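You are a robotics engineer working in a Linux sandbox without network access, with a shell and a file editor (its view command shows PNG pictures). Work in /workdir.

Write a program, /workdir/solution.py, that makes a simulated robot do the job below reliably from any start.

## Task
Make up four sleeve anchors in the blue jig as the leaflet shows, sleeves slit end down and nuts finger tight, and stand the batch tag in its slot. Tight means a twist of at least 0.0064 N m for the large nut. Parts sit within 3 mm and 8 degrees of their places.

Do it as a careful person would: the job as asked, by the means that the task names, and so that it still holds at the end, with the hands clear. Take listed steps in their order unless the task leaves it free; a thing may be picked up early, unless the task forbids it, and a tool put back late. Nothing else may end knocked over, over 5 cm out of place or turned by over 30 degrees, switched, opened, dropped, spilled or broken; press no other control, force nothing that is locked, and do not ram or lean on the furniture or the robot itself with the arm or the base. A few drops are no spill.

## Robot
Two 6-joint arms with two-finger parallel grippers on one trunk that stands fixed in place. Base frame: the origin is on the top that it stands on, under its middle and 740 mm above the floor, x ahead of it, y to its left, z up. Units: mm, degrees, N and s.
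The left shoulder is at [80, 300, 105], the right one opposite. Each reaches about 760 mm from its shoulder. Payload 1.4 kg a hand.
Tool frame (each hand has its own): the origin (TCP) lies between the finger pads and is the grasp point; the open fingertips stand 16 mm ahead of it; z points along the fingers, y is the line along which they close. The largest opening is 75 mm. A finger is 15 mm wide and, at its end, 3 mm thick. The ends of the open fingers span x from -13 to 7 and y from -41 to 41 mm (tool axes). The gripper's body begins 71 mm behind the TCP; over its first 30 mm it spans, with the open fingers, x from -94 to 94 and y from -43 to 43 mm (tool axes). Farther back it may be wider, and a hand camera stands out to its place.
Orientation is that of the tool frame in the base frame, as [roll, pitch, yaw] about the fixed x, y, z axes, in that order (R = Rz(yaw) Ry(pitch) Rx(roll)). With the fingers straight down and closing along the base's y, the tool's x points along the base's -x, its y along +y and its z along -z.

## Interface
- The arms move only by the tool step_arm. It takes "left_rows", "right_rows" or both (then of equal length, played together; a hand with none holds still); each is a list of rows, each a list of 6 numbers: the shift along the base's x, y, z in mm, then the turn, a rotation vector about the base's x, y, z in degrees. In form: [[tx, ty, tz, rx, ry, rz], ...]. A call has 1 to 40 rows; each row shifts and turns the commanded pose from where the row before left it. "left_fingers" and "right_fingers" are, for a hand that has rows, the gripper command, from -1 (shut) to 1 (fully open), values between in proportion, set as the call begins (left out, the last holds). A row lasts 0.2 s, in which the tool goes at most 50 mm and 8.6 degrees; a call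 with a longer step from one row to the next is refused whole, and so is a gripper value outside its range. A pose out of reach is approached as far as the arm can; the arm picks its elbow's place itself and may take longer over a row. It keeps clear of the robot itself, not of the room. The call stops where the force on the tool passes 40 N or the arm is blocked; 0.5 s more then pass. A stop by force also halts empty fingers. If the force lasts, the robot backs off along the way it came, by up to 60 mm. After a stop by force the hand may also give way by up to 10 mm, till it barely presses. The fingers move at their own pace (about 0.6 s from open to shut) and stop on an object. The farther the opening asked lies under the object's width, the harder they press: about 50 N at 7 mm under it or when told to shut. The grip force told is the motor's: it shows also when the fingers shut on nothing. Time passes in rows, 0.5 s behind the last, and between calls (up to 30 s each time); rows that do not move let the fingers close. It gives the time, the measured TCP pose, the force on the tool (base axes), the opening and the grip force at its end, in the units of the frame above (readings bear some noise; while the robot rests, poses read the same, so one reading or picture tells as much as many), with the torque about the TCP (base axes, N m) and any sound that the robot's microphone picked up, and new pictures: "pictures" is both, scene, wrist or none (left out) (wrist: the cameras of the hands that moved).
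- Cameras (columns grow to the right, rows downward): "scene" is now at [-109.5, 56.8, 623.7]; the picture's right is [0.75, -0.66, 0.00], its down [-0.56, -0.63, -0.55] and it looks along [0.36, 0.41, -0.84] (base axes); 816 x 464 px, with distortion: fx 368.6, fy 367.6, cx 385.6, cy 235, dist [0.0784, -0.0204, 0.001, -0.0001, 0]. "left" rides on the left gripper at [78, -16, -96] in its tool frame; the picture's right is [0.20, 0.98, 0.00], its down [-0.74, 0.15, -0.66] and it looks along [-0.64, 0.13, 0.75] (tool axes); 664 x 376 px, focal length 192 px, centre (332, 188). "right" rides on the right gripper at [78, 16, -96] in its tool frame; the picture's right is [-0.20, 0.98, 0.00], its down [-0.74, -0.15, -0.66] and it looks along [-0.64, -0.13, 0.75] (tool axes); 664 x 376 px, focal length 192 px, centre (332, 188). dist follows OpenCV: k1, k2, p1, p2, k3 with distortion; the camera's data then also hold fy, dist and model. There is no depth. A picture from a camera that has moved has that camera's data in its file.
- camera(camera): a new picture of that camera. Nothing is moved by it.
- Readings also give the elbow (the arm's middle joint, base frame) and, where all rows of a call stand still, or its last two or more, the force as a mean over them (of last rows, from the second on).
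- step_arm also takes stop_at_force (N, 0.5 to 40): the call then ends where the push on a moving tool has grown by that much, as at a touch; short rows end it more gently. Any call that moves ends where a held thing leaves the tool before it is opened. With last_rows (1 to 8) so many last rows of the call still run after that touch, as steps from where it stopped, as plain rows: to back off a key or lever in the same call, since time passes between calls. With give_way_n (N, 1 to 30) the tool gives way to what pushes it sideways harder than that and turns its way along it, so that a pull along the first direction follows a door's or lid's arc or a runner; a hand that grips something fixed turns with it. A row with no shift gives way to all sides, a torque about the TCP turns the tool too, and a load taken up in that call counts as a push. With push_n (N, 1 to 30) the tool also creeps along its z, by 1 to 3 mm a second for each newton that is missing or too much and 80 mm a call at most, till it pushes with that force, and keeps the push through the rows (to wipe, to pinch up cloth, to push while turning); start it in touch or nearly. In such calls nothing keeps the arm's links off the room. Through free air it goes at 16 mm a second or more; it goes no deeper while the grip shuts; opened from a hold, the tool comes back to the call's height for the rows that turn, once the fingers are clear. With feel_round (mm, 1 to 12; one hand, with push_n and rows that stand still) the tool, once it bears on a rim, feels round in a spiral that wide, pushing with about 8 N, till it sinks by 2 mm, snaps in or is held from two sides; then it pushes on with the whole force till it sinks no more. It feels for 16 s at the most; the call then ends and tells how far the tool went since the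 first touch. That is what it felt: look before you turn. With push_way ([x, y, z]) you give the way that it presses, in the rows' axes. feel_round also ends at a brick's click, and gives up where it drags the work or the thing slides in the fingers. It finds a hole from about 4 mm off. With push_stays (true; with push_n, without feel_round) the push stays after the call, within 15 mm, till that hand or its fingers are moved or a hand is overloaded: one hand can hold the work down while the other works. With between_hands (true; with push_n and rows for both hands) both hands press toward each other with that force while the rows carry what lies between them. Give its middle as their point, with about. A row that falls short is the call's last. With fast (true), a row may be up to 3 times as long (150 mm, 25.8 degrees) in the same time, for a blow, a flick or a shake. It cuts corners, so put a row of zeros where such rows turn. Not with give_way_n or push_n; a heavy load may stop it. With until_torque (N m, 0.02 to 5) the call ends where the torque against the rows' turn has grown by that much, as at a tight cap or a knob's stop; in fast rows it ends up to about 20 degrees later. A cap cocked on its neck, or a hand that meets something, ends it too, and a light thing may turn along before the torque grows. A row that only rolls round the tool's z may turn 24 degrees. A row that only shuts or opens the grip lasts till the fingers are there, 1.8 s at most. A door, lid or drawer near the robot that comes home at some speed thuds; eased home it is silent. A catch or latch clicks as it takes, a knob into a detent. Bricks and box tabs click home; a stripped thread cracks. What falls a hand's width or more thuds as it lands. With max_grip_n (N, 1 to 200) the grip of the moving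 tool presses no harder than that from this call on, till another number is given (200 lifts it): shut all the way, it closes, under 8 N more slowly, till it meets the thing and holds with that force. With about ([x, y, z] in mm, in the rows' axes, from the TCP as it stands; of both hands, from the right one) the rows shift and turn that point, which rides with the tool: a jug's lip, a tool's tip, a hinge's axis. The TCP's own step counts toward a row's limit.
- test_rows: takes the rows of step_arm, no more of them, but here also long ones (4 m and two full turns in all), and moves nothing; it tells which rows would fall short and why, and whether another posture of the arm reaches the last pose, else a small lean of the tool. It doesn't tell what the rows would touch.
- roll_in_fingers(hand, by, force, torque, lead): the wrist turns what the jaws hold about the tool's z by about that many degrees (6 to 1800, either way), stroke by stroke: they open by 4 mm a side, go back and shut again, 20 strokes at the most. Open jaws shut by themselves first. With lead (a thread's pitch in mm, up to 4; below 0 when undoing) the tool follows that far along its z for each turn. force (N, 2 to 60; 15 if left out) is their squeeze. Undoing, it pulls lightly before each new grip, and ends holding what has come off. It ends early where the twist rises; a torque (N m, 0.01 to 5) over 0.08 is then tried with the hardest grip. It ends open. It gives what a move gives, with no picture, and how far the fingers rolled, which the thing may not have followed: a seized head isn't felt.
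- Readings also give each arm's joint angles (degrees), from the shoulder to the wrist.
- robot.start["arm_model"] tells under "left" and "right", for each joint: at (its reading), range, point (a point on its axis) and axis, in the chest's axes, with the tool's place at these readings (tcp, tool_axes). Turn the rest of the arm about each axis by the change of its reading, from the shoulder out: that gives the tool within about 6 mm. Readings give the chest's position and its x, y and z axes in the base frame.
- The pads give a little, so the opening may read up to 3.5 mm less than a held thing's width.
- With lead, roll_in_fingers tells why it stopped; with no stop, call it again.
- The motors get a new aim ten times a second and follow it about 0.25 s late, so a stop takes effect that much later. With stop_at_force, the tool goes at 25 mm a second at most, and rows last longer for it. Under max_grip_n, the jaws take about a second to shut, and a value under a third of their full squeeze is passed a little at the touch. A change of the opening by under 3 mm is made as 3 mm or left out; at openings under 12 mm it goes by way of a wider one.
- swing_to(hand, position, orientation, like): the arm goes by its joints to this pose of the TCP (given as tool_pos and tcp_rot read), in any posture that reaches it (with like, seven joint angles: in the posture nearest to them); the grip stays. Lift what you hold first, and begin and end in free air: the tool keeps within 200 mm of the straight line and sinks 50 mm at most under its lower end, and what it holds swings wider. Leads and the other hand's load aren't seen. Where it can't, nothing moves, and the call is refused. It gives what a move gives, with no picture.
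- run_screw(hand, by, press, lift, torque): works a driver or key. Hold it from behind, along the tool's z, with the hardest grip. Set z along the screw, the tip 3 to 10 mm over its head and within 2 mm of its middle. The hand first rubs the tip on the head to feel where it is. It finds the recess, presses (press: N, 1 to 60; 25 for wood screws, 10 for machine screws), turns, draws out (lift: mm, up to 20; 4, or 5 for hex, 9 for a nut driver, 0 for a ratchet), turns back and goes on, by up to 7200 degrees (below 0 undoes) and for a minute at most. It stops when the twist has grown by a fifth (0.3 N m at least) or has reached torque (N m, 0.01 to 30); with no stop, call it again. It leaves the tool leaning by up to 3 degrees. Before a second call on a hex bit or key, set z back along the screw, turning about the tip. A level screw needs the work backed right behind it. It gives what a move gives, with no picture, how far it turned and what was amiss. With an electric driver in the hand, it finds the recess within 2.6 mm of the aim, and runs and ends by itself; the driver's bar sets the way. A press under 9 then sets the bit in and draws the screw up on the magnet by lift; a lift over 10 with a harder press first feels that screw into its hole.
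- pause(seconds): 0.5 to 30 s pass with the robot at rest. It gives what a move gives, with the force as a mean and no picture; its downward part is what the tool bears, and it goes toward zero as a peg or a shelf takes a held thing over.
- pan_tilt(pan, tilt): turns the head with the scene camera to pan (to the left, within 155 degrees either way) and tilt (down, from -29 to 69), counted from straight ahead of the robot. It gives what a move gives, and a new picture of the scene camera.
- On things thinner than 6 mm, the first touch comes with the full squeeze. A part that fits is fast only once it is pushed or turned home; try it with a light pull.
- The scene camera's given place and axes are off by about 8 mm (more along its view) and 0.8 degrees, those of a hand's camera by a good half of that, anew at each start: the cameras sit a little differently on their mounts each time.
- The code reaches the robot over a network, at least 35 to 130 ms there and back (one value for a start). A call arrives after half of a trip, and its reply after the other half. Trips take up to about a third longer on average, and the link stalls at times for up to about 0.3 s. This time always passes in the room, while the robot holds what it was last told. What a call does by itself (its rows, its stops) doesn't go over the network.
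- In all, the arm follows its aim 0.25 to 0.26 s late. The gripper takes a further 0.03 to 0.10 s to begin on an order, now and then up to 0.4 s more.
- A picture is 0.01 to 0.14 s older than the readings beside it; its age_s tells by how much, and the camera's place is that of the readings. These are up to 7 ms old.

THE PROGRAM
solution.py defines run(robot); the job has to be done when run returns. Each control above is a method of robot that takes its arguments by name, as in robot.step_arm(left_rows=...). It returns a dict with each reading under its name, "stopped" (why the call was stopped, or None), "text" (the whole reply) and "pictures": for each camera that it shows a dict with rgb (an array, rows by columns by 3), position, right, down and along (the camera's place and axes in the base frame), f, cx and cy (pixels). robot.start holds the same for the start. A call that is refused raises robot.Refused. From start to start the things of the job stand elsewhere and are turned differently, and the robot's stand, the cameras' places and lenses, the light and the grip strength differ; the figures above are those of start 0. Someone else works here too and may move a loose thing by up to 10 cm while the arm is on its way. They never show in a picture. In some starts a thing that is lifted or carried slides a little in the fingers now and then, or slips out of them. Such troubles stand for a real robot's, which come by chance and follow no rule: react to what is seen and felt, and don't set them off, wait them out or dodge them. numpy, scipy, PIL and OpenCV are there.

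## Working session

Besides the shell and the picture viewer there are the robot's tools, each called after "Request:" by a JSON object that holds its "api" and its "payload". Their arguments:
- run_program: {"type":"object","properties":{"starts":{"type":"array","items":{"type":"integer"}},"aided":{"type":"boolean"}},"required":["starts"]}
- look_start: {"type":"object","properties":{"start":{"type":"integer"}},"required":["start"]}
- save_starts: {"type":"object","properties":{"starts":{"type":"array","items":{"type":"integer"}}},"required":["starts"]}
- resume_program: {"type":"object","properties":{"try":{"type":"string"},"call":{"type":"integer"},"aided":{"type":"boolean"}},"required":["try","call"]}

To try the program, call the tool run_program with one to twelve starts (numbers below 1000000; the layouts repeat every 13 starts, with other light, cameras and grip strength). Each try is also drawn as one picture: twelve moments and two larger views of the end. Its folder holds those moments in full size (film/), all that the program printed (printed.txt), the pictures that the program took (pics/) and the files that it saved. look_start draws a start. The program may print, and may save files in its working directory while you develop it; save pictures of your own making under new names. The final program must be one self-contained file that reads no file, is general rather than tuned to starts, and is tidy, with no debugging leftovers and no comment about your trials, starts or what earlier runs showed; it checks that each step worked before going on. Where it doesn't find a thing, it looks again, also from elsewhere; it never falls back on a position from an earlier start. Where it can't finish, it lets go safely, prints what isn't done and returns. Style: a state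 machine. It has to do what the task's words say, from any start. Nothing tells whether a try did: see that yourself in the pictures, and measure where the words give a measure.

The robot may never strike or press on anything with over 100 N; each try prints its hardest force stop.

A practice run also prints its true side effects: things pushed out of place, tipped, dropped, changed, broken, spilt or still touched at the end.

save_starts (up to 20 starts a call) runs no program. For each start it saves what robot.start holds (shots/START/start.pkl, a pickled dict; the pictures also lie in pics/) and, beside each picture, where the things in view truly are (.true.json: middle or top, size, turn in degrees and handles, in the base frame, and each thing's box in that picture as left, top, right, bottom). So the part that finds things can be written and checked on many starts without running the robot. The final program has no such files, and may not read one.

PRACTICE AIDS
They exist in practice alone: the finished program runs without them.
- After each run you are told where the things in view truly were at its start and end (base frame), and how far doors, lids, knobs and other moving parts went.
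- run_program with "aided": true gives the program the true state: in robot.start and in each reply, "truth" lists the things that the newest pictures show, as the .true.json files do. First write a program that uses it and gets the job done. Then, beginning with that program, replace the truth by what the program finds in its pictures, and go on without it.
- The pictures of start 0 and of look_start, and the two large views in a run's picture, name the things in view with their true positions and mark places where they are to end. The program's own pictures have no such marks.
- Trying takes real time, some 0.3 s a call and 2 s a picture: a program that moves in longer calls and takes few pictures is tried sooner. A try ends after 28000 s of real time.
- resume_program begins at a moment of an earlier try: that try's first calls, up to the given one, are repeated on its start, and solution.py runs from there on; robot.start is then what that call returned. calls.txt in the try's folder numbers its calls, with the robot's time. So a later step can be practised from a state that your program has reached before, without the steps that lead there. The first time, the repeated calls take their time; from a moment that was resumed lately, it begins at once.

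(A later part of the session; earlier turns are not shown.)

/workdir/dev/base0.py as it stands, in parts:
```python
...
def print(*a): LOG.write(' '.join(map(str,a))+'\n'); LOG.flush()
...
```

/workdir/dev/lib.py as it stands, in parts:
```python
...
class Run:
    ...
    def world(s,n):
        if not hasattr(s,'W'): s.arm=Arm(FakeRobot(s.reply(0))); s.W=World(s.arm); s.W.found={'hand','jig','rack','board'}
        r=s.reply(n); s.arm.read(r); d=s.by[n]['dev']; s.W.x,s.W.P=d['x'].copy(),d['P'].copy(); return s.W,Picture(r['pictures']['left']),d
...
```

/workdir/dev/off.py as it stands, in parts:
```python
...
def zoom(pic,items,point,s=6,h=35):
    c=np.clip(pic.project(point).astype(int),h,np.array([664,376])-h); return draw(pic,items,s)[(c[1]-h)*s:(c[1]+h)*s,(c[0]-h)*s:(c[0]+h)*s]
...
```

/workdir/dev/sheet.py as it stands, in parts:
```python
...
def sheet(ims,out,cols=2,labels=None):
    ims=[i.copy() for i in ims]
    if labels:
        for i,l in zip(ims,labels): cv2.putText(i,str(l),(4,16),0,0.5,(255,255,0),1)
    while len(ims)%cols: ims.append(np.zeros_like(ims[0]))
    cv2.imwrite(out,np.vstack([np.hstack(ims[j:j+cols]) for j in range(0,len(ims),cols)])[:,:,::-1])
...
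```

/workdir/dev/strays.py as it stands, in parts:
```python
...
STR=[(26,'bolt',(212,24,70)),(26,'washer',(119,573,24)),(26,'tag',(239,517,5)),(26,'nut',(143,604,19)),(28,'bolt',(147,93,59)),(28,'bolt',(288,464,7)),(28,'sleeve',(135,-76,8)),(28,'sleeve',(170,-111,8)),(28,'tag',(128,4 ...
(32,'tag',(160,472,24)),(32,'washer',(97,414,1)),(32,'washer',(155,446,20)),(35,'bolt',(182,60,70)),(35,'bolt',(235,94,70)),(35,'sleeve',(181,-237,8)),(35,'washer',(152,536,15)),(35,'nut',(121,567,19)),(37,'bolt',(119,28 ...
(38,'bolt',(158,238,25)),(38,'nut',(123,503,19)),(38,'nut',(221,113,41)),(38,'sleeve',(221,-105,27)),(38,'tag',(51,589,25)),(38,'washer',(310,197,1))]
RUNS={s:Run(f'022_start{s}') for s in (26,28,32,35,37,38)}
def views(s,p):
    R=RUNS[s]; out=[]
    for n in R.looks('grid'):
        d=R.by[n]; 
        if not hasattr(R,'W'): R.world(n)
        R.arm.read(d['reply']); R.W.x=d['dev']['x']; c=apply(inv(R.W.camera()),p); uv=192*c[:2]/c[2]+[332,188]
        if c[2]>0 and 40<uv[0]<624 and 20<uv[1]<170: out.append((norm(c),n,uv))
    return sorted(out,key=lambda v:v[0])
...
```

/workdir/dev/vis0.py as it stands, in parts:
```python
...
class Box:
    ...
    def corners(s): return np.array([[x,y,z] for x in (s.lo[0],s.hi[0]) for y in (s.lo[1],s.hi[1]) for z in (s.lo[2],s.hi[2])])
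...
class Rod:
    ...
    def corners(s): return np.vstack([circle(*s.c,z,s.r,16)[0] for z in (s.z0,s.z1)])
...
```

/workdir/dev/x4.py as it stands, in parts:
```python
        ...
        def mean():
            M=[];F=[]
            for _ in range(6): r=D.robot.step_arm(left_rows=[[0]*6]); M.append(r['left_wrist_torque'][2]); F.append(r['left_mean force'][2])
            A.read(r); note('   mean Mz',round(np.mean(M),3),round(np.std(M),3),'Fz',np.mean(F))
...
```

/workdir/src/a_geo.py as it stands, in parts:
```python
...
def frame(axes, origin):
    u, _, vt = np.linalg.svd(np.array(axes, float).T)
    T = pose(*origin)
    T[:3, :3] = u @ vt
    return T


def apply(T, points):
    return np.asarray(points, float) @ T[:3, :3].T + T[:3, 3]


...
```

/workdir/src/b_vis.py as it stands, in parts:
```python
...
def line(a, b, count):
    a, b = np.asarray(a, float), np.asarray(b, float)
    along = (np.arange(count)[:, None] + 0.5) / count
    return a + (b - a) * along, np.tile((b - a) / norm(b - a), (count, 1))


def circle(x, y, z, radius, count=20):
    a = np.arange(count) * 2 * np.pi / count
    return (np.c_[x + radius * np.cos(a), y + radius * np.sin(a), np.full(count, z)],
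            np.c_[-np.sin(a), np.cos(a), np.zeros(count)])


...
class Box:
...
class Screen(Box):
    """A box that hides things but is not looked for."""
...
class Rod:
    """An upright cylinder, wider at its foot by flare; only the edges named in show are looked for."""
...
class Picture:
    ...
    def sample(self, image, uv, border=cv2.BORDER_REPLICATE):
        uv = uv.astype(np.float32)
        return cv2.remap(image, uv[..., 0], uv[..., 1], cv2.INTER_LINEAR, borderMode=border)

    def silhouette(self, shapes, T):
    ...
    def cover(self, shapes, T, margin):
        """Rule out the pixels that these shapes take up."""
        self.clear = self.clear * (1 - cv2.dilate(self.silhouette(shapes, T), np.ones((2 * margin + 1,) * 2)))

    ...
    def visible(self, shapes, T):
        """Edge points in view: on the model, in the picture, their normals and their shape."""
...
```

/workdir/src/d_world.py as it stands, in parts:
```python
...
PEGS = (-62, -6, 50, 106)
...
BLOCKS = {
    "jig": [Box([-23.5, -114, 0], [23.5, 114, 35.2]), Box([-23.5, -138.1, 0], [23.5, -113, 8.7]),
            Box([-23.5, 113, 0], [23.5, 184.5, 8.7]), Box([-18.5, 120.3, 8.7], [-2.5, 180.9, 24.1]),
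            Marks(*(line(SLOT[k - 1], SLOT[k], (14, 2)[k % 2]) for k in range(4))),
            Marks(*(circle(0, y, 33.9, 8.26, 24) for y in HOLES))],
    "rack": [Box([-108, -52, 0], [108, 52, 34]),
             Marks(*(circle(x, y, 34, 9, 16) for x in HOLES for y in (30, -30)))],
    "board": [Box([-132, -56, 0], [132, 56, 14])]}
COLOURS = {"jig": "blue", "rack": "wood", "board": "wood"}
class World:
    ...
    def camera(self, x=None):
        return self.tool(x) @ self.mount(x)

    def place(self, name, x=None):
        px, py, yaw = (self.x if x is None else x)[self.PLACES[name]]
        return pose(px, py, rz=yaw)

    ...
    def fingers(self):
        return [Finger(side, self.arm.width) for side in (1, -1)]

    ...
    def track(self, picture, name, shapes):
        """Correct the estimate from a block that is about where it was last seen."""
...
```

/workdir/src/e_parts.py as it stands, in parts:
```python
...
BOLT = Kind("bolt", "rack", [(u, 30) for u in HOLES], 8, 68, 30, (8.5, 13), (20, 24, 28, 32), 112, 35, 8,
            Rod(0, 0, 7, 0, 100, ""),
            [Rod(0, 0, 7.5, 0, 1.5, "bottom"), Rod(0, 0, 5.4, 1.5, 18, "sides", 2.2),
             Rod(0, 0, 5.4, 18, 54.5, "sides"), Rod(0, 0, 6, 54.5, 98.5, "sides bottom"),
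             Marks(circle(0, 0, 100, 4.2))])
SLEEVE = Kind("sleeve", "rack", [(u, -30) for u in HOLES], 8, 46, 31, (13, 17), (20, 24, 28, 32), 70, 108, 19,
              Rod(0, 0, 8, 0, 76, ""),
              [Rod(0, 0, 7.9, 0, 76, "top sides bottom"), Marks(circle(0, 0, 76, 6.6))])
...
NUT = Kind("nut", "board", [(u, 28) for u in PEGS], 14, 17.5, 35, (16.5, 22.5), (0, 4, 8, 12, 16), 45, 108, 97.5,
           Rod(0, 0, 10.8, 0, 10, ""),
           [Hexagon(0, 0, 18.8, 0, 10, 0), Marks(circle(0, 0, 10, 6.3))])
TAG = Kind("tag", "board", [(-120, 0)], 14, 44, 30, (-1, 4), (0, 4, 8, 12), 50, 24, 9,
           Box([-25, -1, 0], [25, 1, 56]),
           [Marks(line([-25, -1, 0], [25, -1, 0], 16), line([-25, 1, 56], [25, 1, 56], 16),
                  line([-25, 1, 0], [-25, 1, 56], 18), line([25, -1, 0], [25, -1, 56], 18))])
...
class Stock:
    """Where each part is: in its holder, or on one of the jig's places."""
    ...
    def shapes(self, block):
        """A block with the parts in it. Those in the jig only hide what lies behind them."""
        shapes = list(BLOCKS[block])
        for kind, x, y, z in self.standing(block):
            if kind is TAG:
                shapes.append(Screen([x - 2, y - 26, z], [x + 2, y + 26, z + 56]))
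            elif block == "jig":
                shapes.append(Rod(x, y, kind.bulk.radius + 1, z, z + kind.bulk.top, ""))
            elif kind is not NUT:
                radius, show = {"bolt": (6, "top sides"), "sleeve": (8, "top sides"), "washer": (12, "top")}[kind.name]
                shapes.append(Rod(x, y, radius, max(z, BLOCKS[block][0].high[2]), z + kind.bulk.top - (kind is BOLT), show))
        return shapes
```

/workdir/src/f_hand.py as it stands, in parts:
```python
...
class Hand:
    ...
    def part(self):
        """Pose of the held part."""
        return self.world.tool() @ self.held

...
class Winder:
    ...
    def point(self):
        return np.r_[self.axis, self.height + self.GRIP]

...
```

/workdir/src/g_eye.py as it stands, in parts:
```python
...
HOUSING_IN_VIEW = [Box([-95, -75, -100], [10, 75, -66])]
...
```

View /workdir/tmp/a.png

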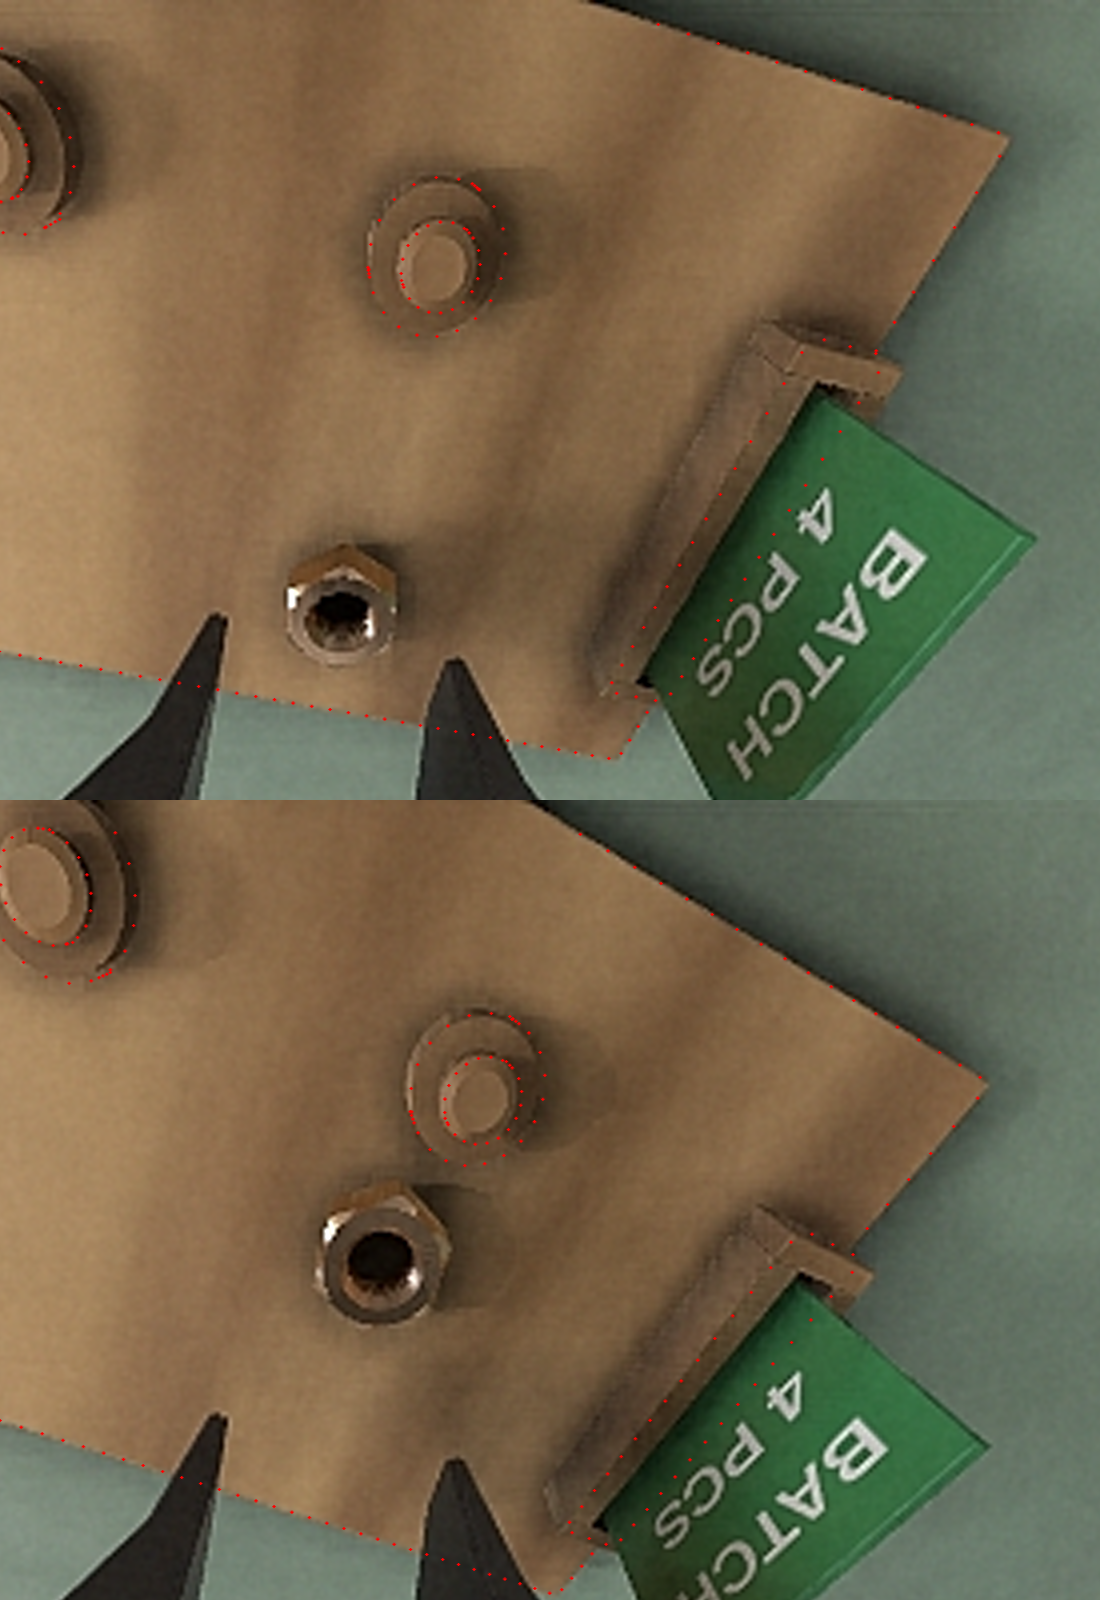

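```bash
cd /workdir; python3 - <<'P'
s=open('src/d_world.py').read()
s=s.replace('''    "board": [Box([-132, -56, 0], [132, 56, 14])]}''','''    "board": [Box([-132, -56, 0], [132, 56, 14]), Screen([-128, -31, 14], [-112, 31, 28]),
              *(Rod(x, -28, radius, 14, top, "") for x in PEGS for radius, top in ((9, 23), (5, 28)))]}''')
open('src/d_world.py','w').write(s)
s=open('src/e_parts.py').read()
s=s.replace('''            elif block == "jig":
''','''            elif block == "jig" or kind is NUT:
''').replace("            elif kind is not NUT:\n","            else:\n")
open('src/e_parts.py','w').write(s)
P
cat > src/g_search.py <<'E'


# ---------------------------------------------------------------- stray parts

def unit(v):
    return v / (norm(v, axis=-1, keepdims=True) + 1e-9)


def halves(radius, z):
    points, along = circle(0, 0, z, radius, 10)
    return [(points[k:k + 5], along[k:k + 5]) for k in (0, 5)]


# What a stray part is looked for by, about its middle and with x towards the camera: groups of edges that must
# all be seen, and points that have its colour.
SKETCHES = {
    "bolt": ([line([0, y, -50], [0, y, 50], 10) for y in (5.8, -5.8)], line([0, 0, -50], [0, 0, 50], 6)[0]),
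    "sleeve": ([line([0, y, -38], [0, y, 38], 10) for y in (8, -8)], line([0, 0, -36], [0, 0, 36], 6)[0]),
    "washer": (halves(11.9, 1) + [circle(0, 0, 1, 6.6, 10)], circle(0, 0, 1, 9.2, 6)[0]),
    "nut": ([circle(0, 0, 5, 5.8, 10), circle(0, 0, 4, 10, 10)], circle(0, 0, 5, 8, 6)[0]),
    "tag": ([line([-25, 0, z], [25, 0, z], 5) for z in (28, -28)] + [line([x, 0, -28], [x, 0, 28], 5) for x in (25, -25)],
            np.array([[x, 0, z] for x in (-21, 0, 21) for z in (-24, 24)], float))}


class Sighting:
    """A picture reduced to the edges that the known things do not explain."""

    def __init__(self, picture, world, stock, kind):
        self.picture, self.kind, self.back = picture, kind, np.float32(inv(world.camera()))
        known = copy(picture)
        for block in BLOCKS:
            shapes, view = stock.shapes(block), world.view(block, world.x)
            known.cover([shape for shape in shapes if isinstance(shape, (Rod, Screen))], view, 1)
            for u, v in picture.visible(shapes, view)[1]:
                cv2.circle(known.clear, (round(u), round(v)), 2, 0, -1)
        slope = cv2.Sobel(picture.smooth, -1, 1, 0) + 1j * cv2.Sobel(picture.smooth, -1, 0, 1)
        doubled = (slope ** 2).sum(2) / 64
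        doubled *= np.clip((abs(doubled) ** 0.5 - 2.5) / 7, 0, 1) / (abs(doubled) + 1e-6)
        colour = picture.green > 0.1 if kind is TAG else (picture.green < -0.06) & (picture.warm > -0.1) & (picture.light > -1.1)
        self.layers = np.float32(np.dstack([doubled.real, doubled.imag, np.ones_like(colour), colour]) * known.clear[..., None])

    def blur(self, pixels):
        self.map = cv2.GaussianBlur(self.layers, (0, 0), pixels)
        self.gain = (1 + (pixels / 1.6) ** 2) ** 0.5

    def support(self, middles, axes, sides):
        """How much speaks for the part at each of many poses; nothing where they are hidden."""
        edges, inside = SKETCHES[self.kind.name]
        R = self.back[:3, :3].T
        middles, axes = middles @ R + self.back[:3, 3], axes @ R
        sides = sides @ R if self.kind is TAG else unit(np.cross(middles, axes))
        frames = np.stack([np.cross(sides, axes), sides, axes], 1)

        def read(points):
            seen = np.float32(points) @ frames + middles[:, None]
            rays = seen[..., :2] / np.maximum(seen[..., 2:], 1)
            return rays, self.picture.sample(self.map, rays * self.picture.f + self.picture.centre, cv2.BORDER_CONSTANT)

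        groups = []
        for points, along in edges:
            (rays, value), along = read(points), np.float32(along) @ frames
            u, v = np.moveaxis(along[..., :2] - rays * along[..., 2:], -1, 0)
            edge = (value[..., 0] * (v * v - u * u) - value[..., 1] * 2 * u * v) / (u * u + v * v + 0.02)
            groups.append((np.minimum(self.gain * edge, value[..., 2]) - 0.25 * value[..., 2]).mean(1))
        value = read(inside)[1]
        return (np.min(groups, 0) + np.mean(groups, 0)) / 2 + 0.7 * (value[..., 3] - 0.9 * value[..., 2]).mean(1)


class Search:
    """Finds the pose of a stray part by trying very many and breeding the best."""

    def __init__(self, world, kind):
        self.world, self.kind, self.random = world, kind, np.random.default_rng(0)
        self.sightings, self.length = [], kind.bulk.corners[:, 2].max()

    def ground(self, points):
        """Height of the table or the block under each point."""
        height = np.zeros(points.shape[:-1])
        for block, (box, *_) in BLOCKS.items():
            local = apply(inv(self.world.place(block)), points)
            height += box.high[2] * (abs(local[..., :2]) < box.high[:2]).all(-1)
        return height

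    def resting(self, middles, axes, sides):
        """Height at which the part's middle comes to rest when it is turned that way."""
        wide = self.kind.bulk.corners[:, 0].max()
        steps = np.linspace(-0.5, 0.5, 7) * self.length
        points = middles[:, None] + axes[:, None] * steps[:, None]
        below = wide * (abs(np.cross(sides, axes)[:, 2]) if self.kind is TAG else np.sqrt(1.000001 - axes[:, 2] ** 2))
        return (self.ground(points) - axes[:, 2:] * steps).max(1) + below

    def scatter(self, near, count):
        """Poses about a place: most of them lying or standing plainly, the others leaning."""
        random, rod = self.random, self.kind in (BOLT, SLEEVE)
        middles = np.c_[near[:2] + random.normal(0, 1, (count, 2)) * random.choice([30, 70, 110], (count, 1)), np.zeros(count)]
        plain = random.choice([0, 90], count, p=(0.3, 0.7) if rod else (0.6, 0.4) if self.kind is TAG else (1, 0))
        tilt = np.radians(np.where(random.random(count) < (0.3 if rod else 0.6), plain, random.uniform(0, 90 if rod else 60, count)))
        way = random.uniform(0, 2 * np.pi, count)
        axes = np.c_[np.sin(tilt) * np.cos(way), np.sin(tilt) * np.sin(way), np.cos(tilt)]
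        sides = np.cross(np.c_[-np.sin(way), np.cos(way), np.zeros(count)], axes)
        middles[:, 2] = self.resting(middles, axes, sides) - rod * (tilt < 0.8) * random.uniform(0, 26, count)
        return np.float32([middles, axes, sides])

    def vary(self, poses, size):
        middles, axes, sides = poses
        shift, turn, roll = self.random.normal(0, size, poses.shape)
        axes = unit(axes + turn * 1.5 / max(self.length, 20))
        sides = unit(np.cross(np.cross(axes, sides + roll / 30), axes))
        return np.float32([middles + shift + axes * roll[:, :1] * self.length / 40, axes, sides])

    def scores(self, poses):
        total = np.zeros(poses.shape[1])
        for k in range(0, len(total), 10000):
            total[k:k + 10000] = sum(sighting.support(*poses[:, k:k + 10000]) for sighting in self.sightings)
        afloat = poses[0, :, 2] - self.resting(*poses)
        return total - 0.02 * np.maximum(0, afloat - 12) - 0.05 * np.maximum(0, -afloat - (27 if self.length > 70 else 3))

    def best(self, near):
        """The likeliest pose of the part's foot, and how much speaks for it."""
        poses = self.scatter(near, 600000 if self.kind in (BOLT, SLEEVE) else 200000)
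        for blur, count, size in ((2.5, 3000, 2.5), (2, 1000, 2), (1.5, 300, 1.2), (1, 100, 0.7), (0.7, 30, 0.4), (0.7, 1, 0)):
            for sighting in self.sightings:
                sighting.blur(blur)
            scores = self.scores(poses)
            kept = poses[:, np.argsort(-scores)[:count]]
            poses = np.concatenate([kept] + [self.vary(kept, size) for _ in range(30)], 1)
        middle, axis, side = kept[:, 0]
        return frame([np.cross(side, axis), side, axis], middle - axis * self.length / 2), scores.max()
E
cat > dev/t27.py <<'E'
import sys; sel=sys.argv[1:]; __name__='x'
exec(open('/workdir/dev/strays.py').read())
ims=[];lab=[]; rng=np.random.default_rng(1)
for s,k,p in STR:
    near=np.array(p)+rng.normal(0,35,3)
    if sel and k not in sel: continue
    R=RUNS[s]; kind=K[k]; v=views(s,p)[:3]; S=None; t0=time.time(); pics=[]
    for _,n,uv in v:
        W,pic,d=R.world(n); stock=Stock(); stock.kept=d['kept']; pic.cover(W.fingers()+HOUSING_IN_VIEW,W.view('hand',W.x),3)
        for b in BLOCKS: W.track(pic,b,stock.shapes(b))
        S=S or Search(W,kind); S.sightings.append(Sighting(pic,W,stock,kind)); pics.append((pic,inv(W.camera())))
    X,sc=S.best(near); c=apply(X,[0,0,S.length/2]); tilt=np.degrees(np.arccos(X[2,2]))
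    print(s,k,p,len(v),'score %.2f'%sc,'err',c-p,'tilt %.0f'%tilt,'t %.1f'%(time.time()-t0),'' if norm(c-p)<20 else 'WRONG')
    for pic,B in pics[:2]: ims.append(zoom(pic,[(kind.outline,B@X)],apply(B,c),2,45)); lab.append(f'{s} {k}')
sheet(ims,'/workdir/tmp/a.png',8,lab)
E
python3 dev/t27.py
```

```text
26 bolt (212, 24, 70) 3 score 1.41 err [ -11.49 -242.87  -44.85] tilt 64 t 7.5 WRONG
26 washer (119, 573, 24) 3 score 1.75 err [-172.28    8.21  -15.8 ] tilt 62 t 3.3 WRONG
26 tag (239, 517, 5) 3 score 0.77 err [-9.64 -3.19 -0.86] tilt 91 t 3.8 
26 nut (143, 604, 19) 3 score 1.88 err [ 61.72 168.62 -11.74] tilt 36 t 3.2 WRONG
28 bolt (147, 93, 59) 3 score 1.81 err [  52.84 -368.85  -31.1 ] tilt 66 t 7.1 WRONG
28 bolt (288, 464, 7) 3 score 2.16 err [-10.25   3.85   3.88] tilt 91 t 7.1 
28 sleeve (135, -76, 8) 3 score 2.21 err [-3.03 -2.26  0.01] tilt 94 t 6.6 
28 sleeve (170, -111, 8) 3 score 1.86 err [-37.85  31.4   -1.98] tilt 87 t 6.8 WRONG
28 tag (128, 493, 28) 3 score 0.03 err [ -54.76 -134.57    5.4 ] tilt 16 t 3.5 WRONG
28 washer (216, 339, 35) 3 score 2.09 err [180.2   62.23 -26.22] tilt 43 t 3.6 WRONG
32 tag (160, 472, 24) 3 score 1.17 err [ 2.88  8.13 -6.88] tilt 87 t 3.6 
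32 washer (97, 414, 1) 3 score 1.74 err [3.28 3.13 0.88] tilt 6 t 3.1 
32 washer (155, 446, 20) 3 score 1.75 err [-54.77 -28.64 -19.15] tilt 6 t 3.2 WRONG
35 bolt (182, 60, 70) 3 score 1.91 err [  29.3  -350.16  -44.33] tilt 72 t 7.2 WRONG
35 bolt (235, 94, 70) 3 score 1.50 err [-4.75 -5.5  -0.71] tilt 23 t 7.3 
35 sleeve (181, -237, 8) 3 score 1.86 err [ 32.15 -60.57  27.88] tilt 65 t 6.5 WRONG
35 washer (152, 536, 15) 3 score 1.77 err [ 0.49 -4.35  0.34] tilt 15 t 3.5 
35 nut (121, 567, 19) 3 score 2.08 err [-292.41  205.03  -11.47] tilt 37 t 3.1 WRONG
37 bolt (119, 28, 40) 3 score 1.65 err [  91.77 -277.86  -37.32] tilt 66 t 7.1 WRONG
37 nut (164, 375, 5) 3 score 2.33 err [-2.81  2.77 -0.86] tilt 7 t 3.5 
37 tag (201, 519, 28) 3 score 0.09 err [-283.65 -175.91    2.44] tilt 4 t 3.5 WRONG
38 bolt (158, 238, 25) 2 score 1.28 err [6.68 1.73 0.51] tilt 50 t 6.1 
38 nut (123, 503, 19) 3 score 1.65 err [12.73 12.51  3.98] tilt 68 t 3.2 
38 nut (221, 113, 41) 3 score 2.14 err [186.21 119.5  -33.19] tilt 40 t 3.3 WRONG
38 sleeve (221, -105, 27) 3 score 2.07 err [  18.69 -297.01    3.9 ] tilt 67 t 7.0 WRONG
38 tag (51, 589, 25) 3 score 1.52 err [5.   1.34 0.54] tilt 2 t 3.5 
38 washer (310, 197, 1) 3 score 2.02 err [105.61  35.52   5.37] tilt 45 t 3.3 WRONG
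```

```bash
cd /workdir; python3 - <<'P'
s=open('src/g_search.py').read()
s=s.replace('''        known = copy(picture)
        for block in BLOCKS:
            shapes, view = stock.shapes(block), world.view(block, world.x)
''','''        known, foreign = copy(picture), picture.green < -0.06
        for block in BLOCKS:
            shapes, view = stock.shapes(block), world.view(block, world.x)
            foreign &= picture.silhouette(shapes, view) == 0
''')
s=s.replace('''        slope = cv2''','''        known.clear *= ~self.bulky(foreign, world.camera())
        slope = cv2''')
s=s.replace('''    def blur(self''','''    def bulky(self, foreign, camera):
        """The pixels in and about patches that are too broad to be a part."""
        v, u = np.indices(foreign.shape)
        rays = np.dstack([(np.dstack([u, v]) - self.picture.centre) / self.picture.f, np.ones(u.shape)])
        millimetres = camera[2, 3] / np.maximum(-rays @ camera[2, :3], 0.05) / self.picture.f
        core = cv2.distanceTransform(np.uint8(foreign), cv2.DIST_L2, 3) * millimetres > 15
        return cv2.distanceTransform(np.uint8(~core), cv2.DIST_L2, 3) < 20 / millimetres + 2

    def blur(self''')
open('src/g_search.py','w').write(s)
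P
python3 dev/t27.py
```

```text
26 bolt (212, 24, 70) 3 score 1.16 err [ 47.32  77.38 -65.74] tilt 87 t 7.4 WRONG
26 washer (119, 573, 24) 3 score 1.56 err [14.09 33.49 -6.68] tilt 10 t 3.5 WRONG
26 tag (239, 517, 5) 3 score 0.78 err [-9.71 -3.63  0.5 ] tilt 88 t 3.7 
26 nut (143, 604, 19) 3 score 1.61 err [-11.07   0.39  -1.51] tilt 8 t 2.7 
28 bolt (147, 93, 59) 3 score 1.74 err [ -14.83 -169.77  -46.7 ] tilt 74 t 6.8 WRONG
28 bolt (288, 464, 7) 3 score 2.16 err [-10.25   3.95   4.04] tilt 89 t 6.9 
28 sleeve (135, -76, 8) 3 score 2.21 err [-3.18 -2.07  0.19] tilt 86 t 7.4 
28 sleeve (170, -111, 8) 3 score 1.98 err [-2.7  -4.16 -3.9 ] tilt 86 t 6.7 
28 tag (128, 493, 28) 3 score 0.05 err [ -91.99 -119.57    5.82] tilt 9 t 3.5 WRONG
28 washer (216, 339, 35) 3 score 1.48 err [-7.65  2.89  2.06] tilt 14 t 3.2 
32 tag (160, 472, 24) 3 score 1.19 err [ 2.24  7.17 -5.49] tilt 86 t 3.5 
32 washer (97, 414, 1) 3 score 1.74 err [ 3.12  3.3  -0.88] tilt 6 t 3.5 
32 washer (155, 446, 20) 3 score 1.76 err [-54.81 -28.82 -19.36] tilt 6 t 3.3 WRONG
35 bolt (182, 60, 70) 3 score 1.49 err [50.78 26.9  -1.2 ] tilt 25 t 6.9 WRONG
35 bolt (235, 94, 70) 3 score 1.50 err [-4.53 -5.91 -1.06] tilt 24 t 6.9 
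35 sleeve (181, -237, 8) 3 score 0.69 err [-33.32  26.37  19.38] tilt 54 t 6.9 WRONG
35 washer (152, 536, 15) 3 score 1.77 err [ 0.45 -4.77  0.63] tilt 15 t 3.4 
35 nut (121, 567, 19) 3 score 1.95 err [ 1.86 -3.94 -1.65] tilt 5 t 3.1 
37 bolt (119, 28, 40) 3 score 0.77 err [-2.78  0.86 -0.34] tilt 89 t 6.6 
37 nut (164, 375, 5) 3 score 2.33 err [-2.9   2.88 -1.35] tilt 7 t 3.3 
37 tag (201, 519, 28) 3 score 0.06 err [-143.7  -144.44    6.71] tilt 5 t 3.4 WRONG
38 bolt (158, 238, 25) 2 score 1.30 err [6.24 1.8  0.05] tilt 51 t 5.3 
38 nut (123, 503, 19) 3 score 1.65 err [12.71 12.83  3.87] tilt 69 t 3.0 
38 nut (221, 113, 41) 3 score 1.54 err [ 94.14  86.7  -37.42] tilt 9 t 3.0 WRONG
38 sleeve (221, -105, 27) 3 score 0.76 err [131.17 129.65  18.52] tilt 40 t 6.3 WRONG
38 tag (51, 589, 25) 3 score 1.53 err [4.68 1.87 0.83] tilt 3 t 3.2 
38 washer (310, 197, 1) 3 score 1.55 err [ 8.23  2.   -0.66] tilt 9 t 3.2 
```

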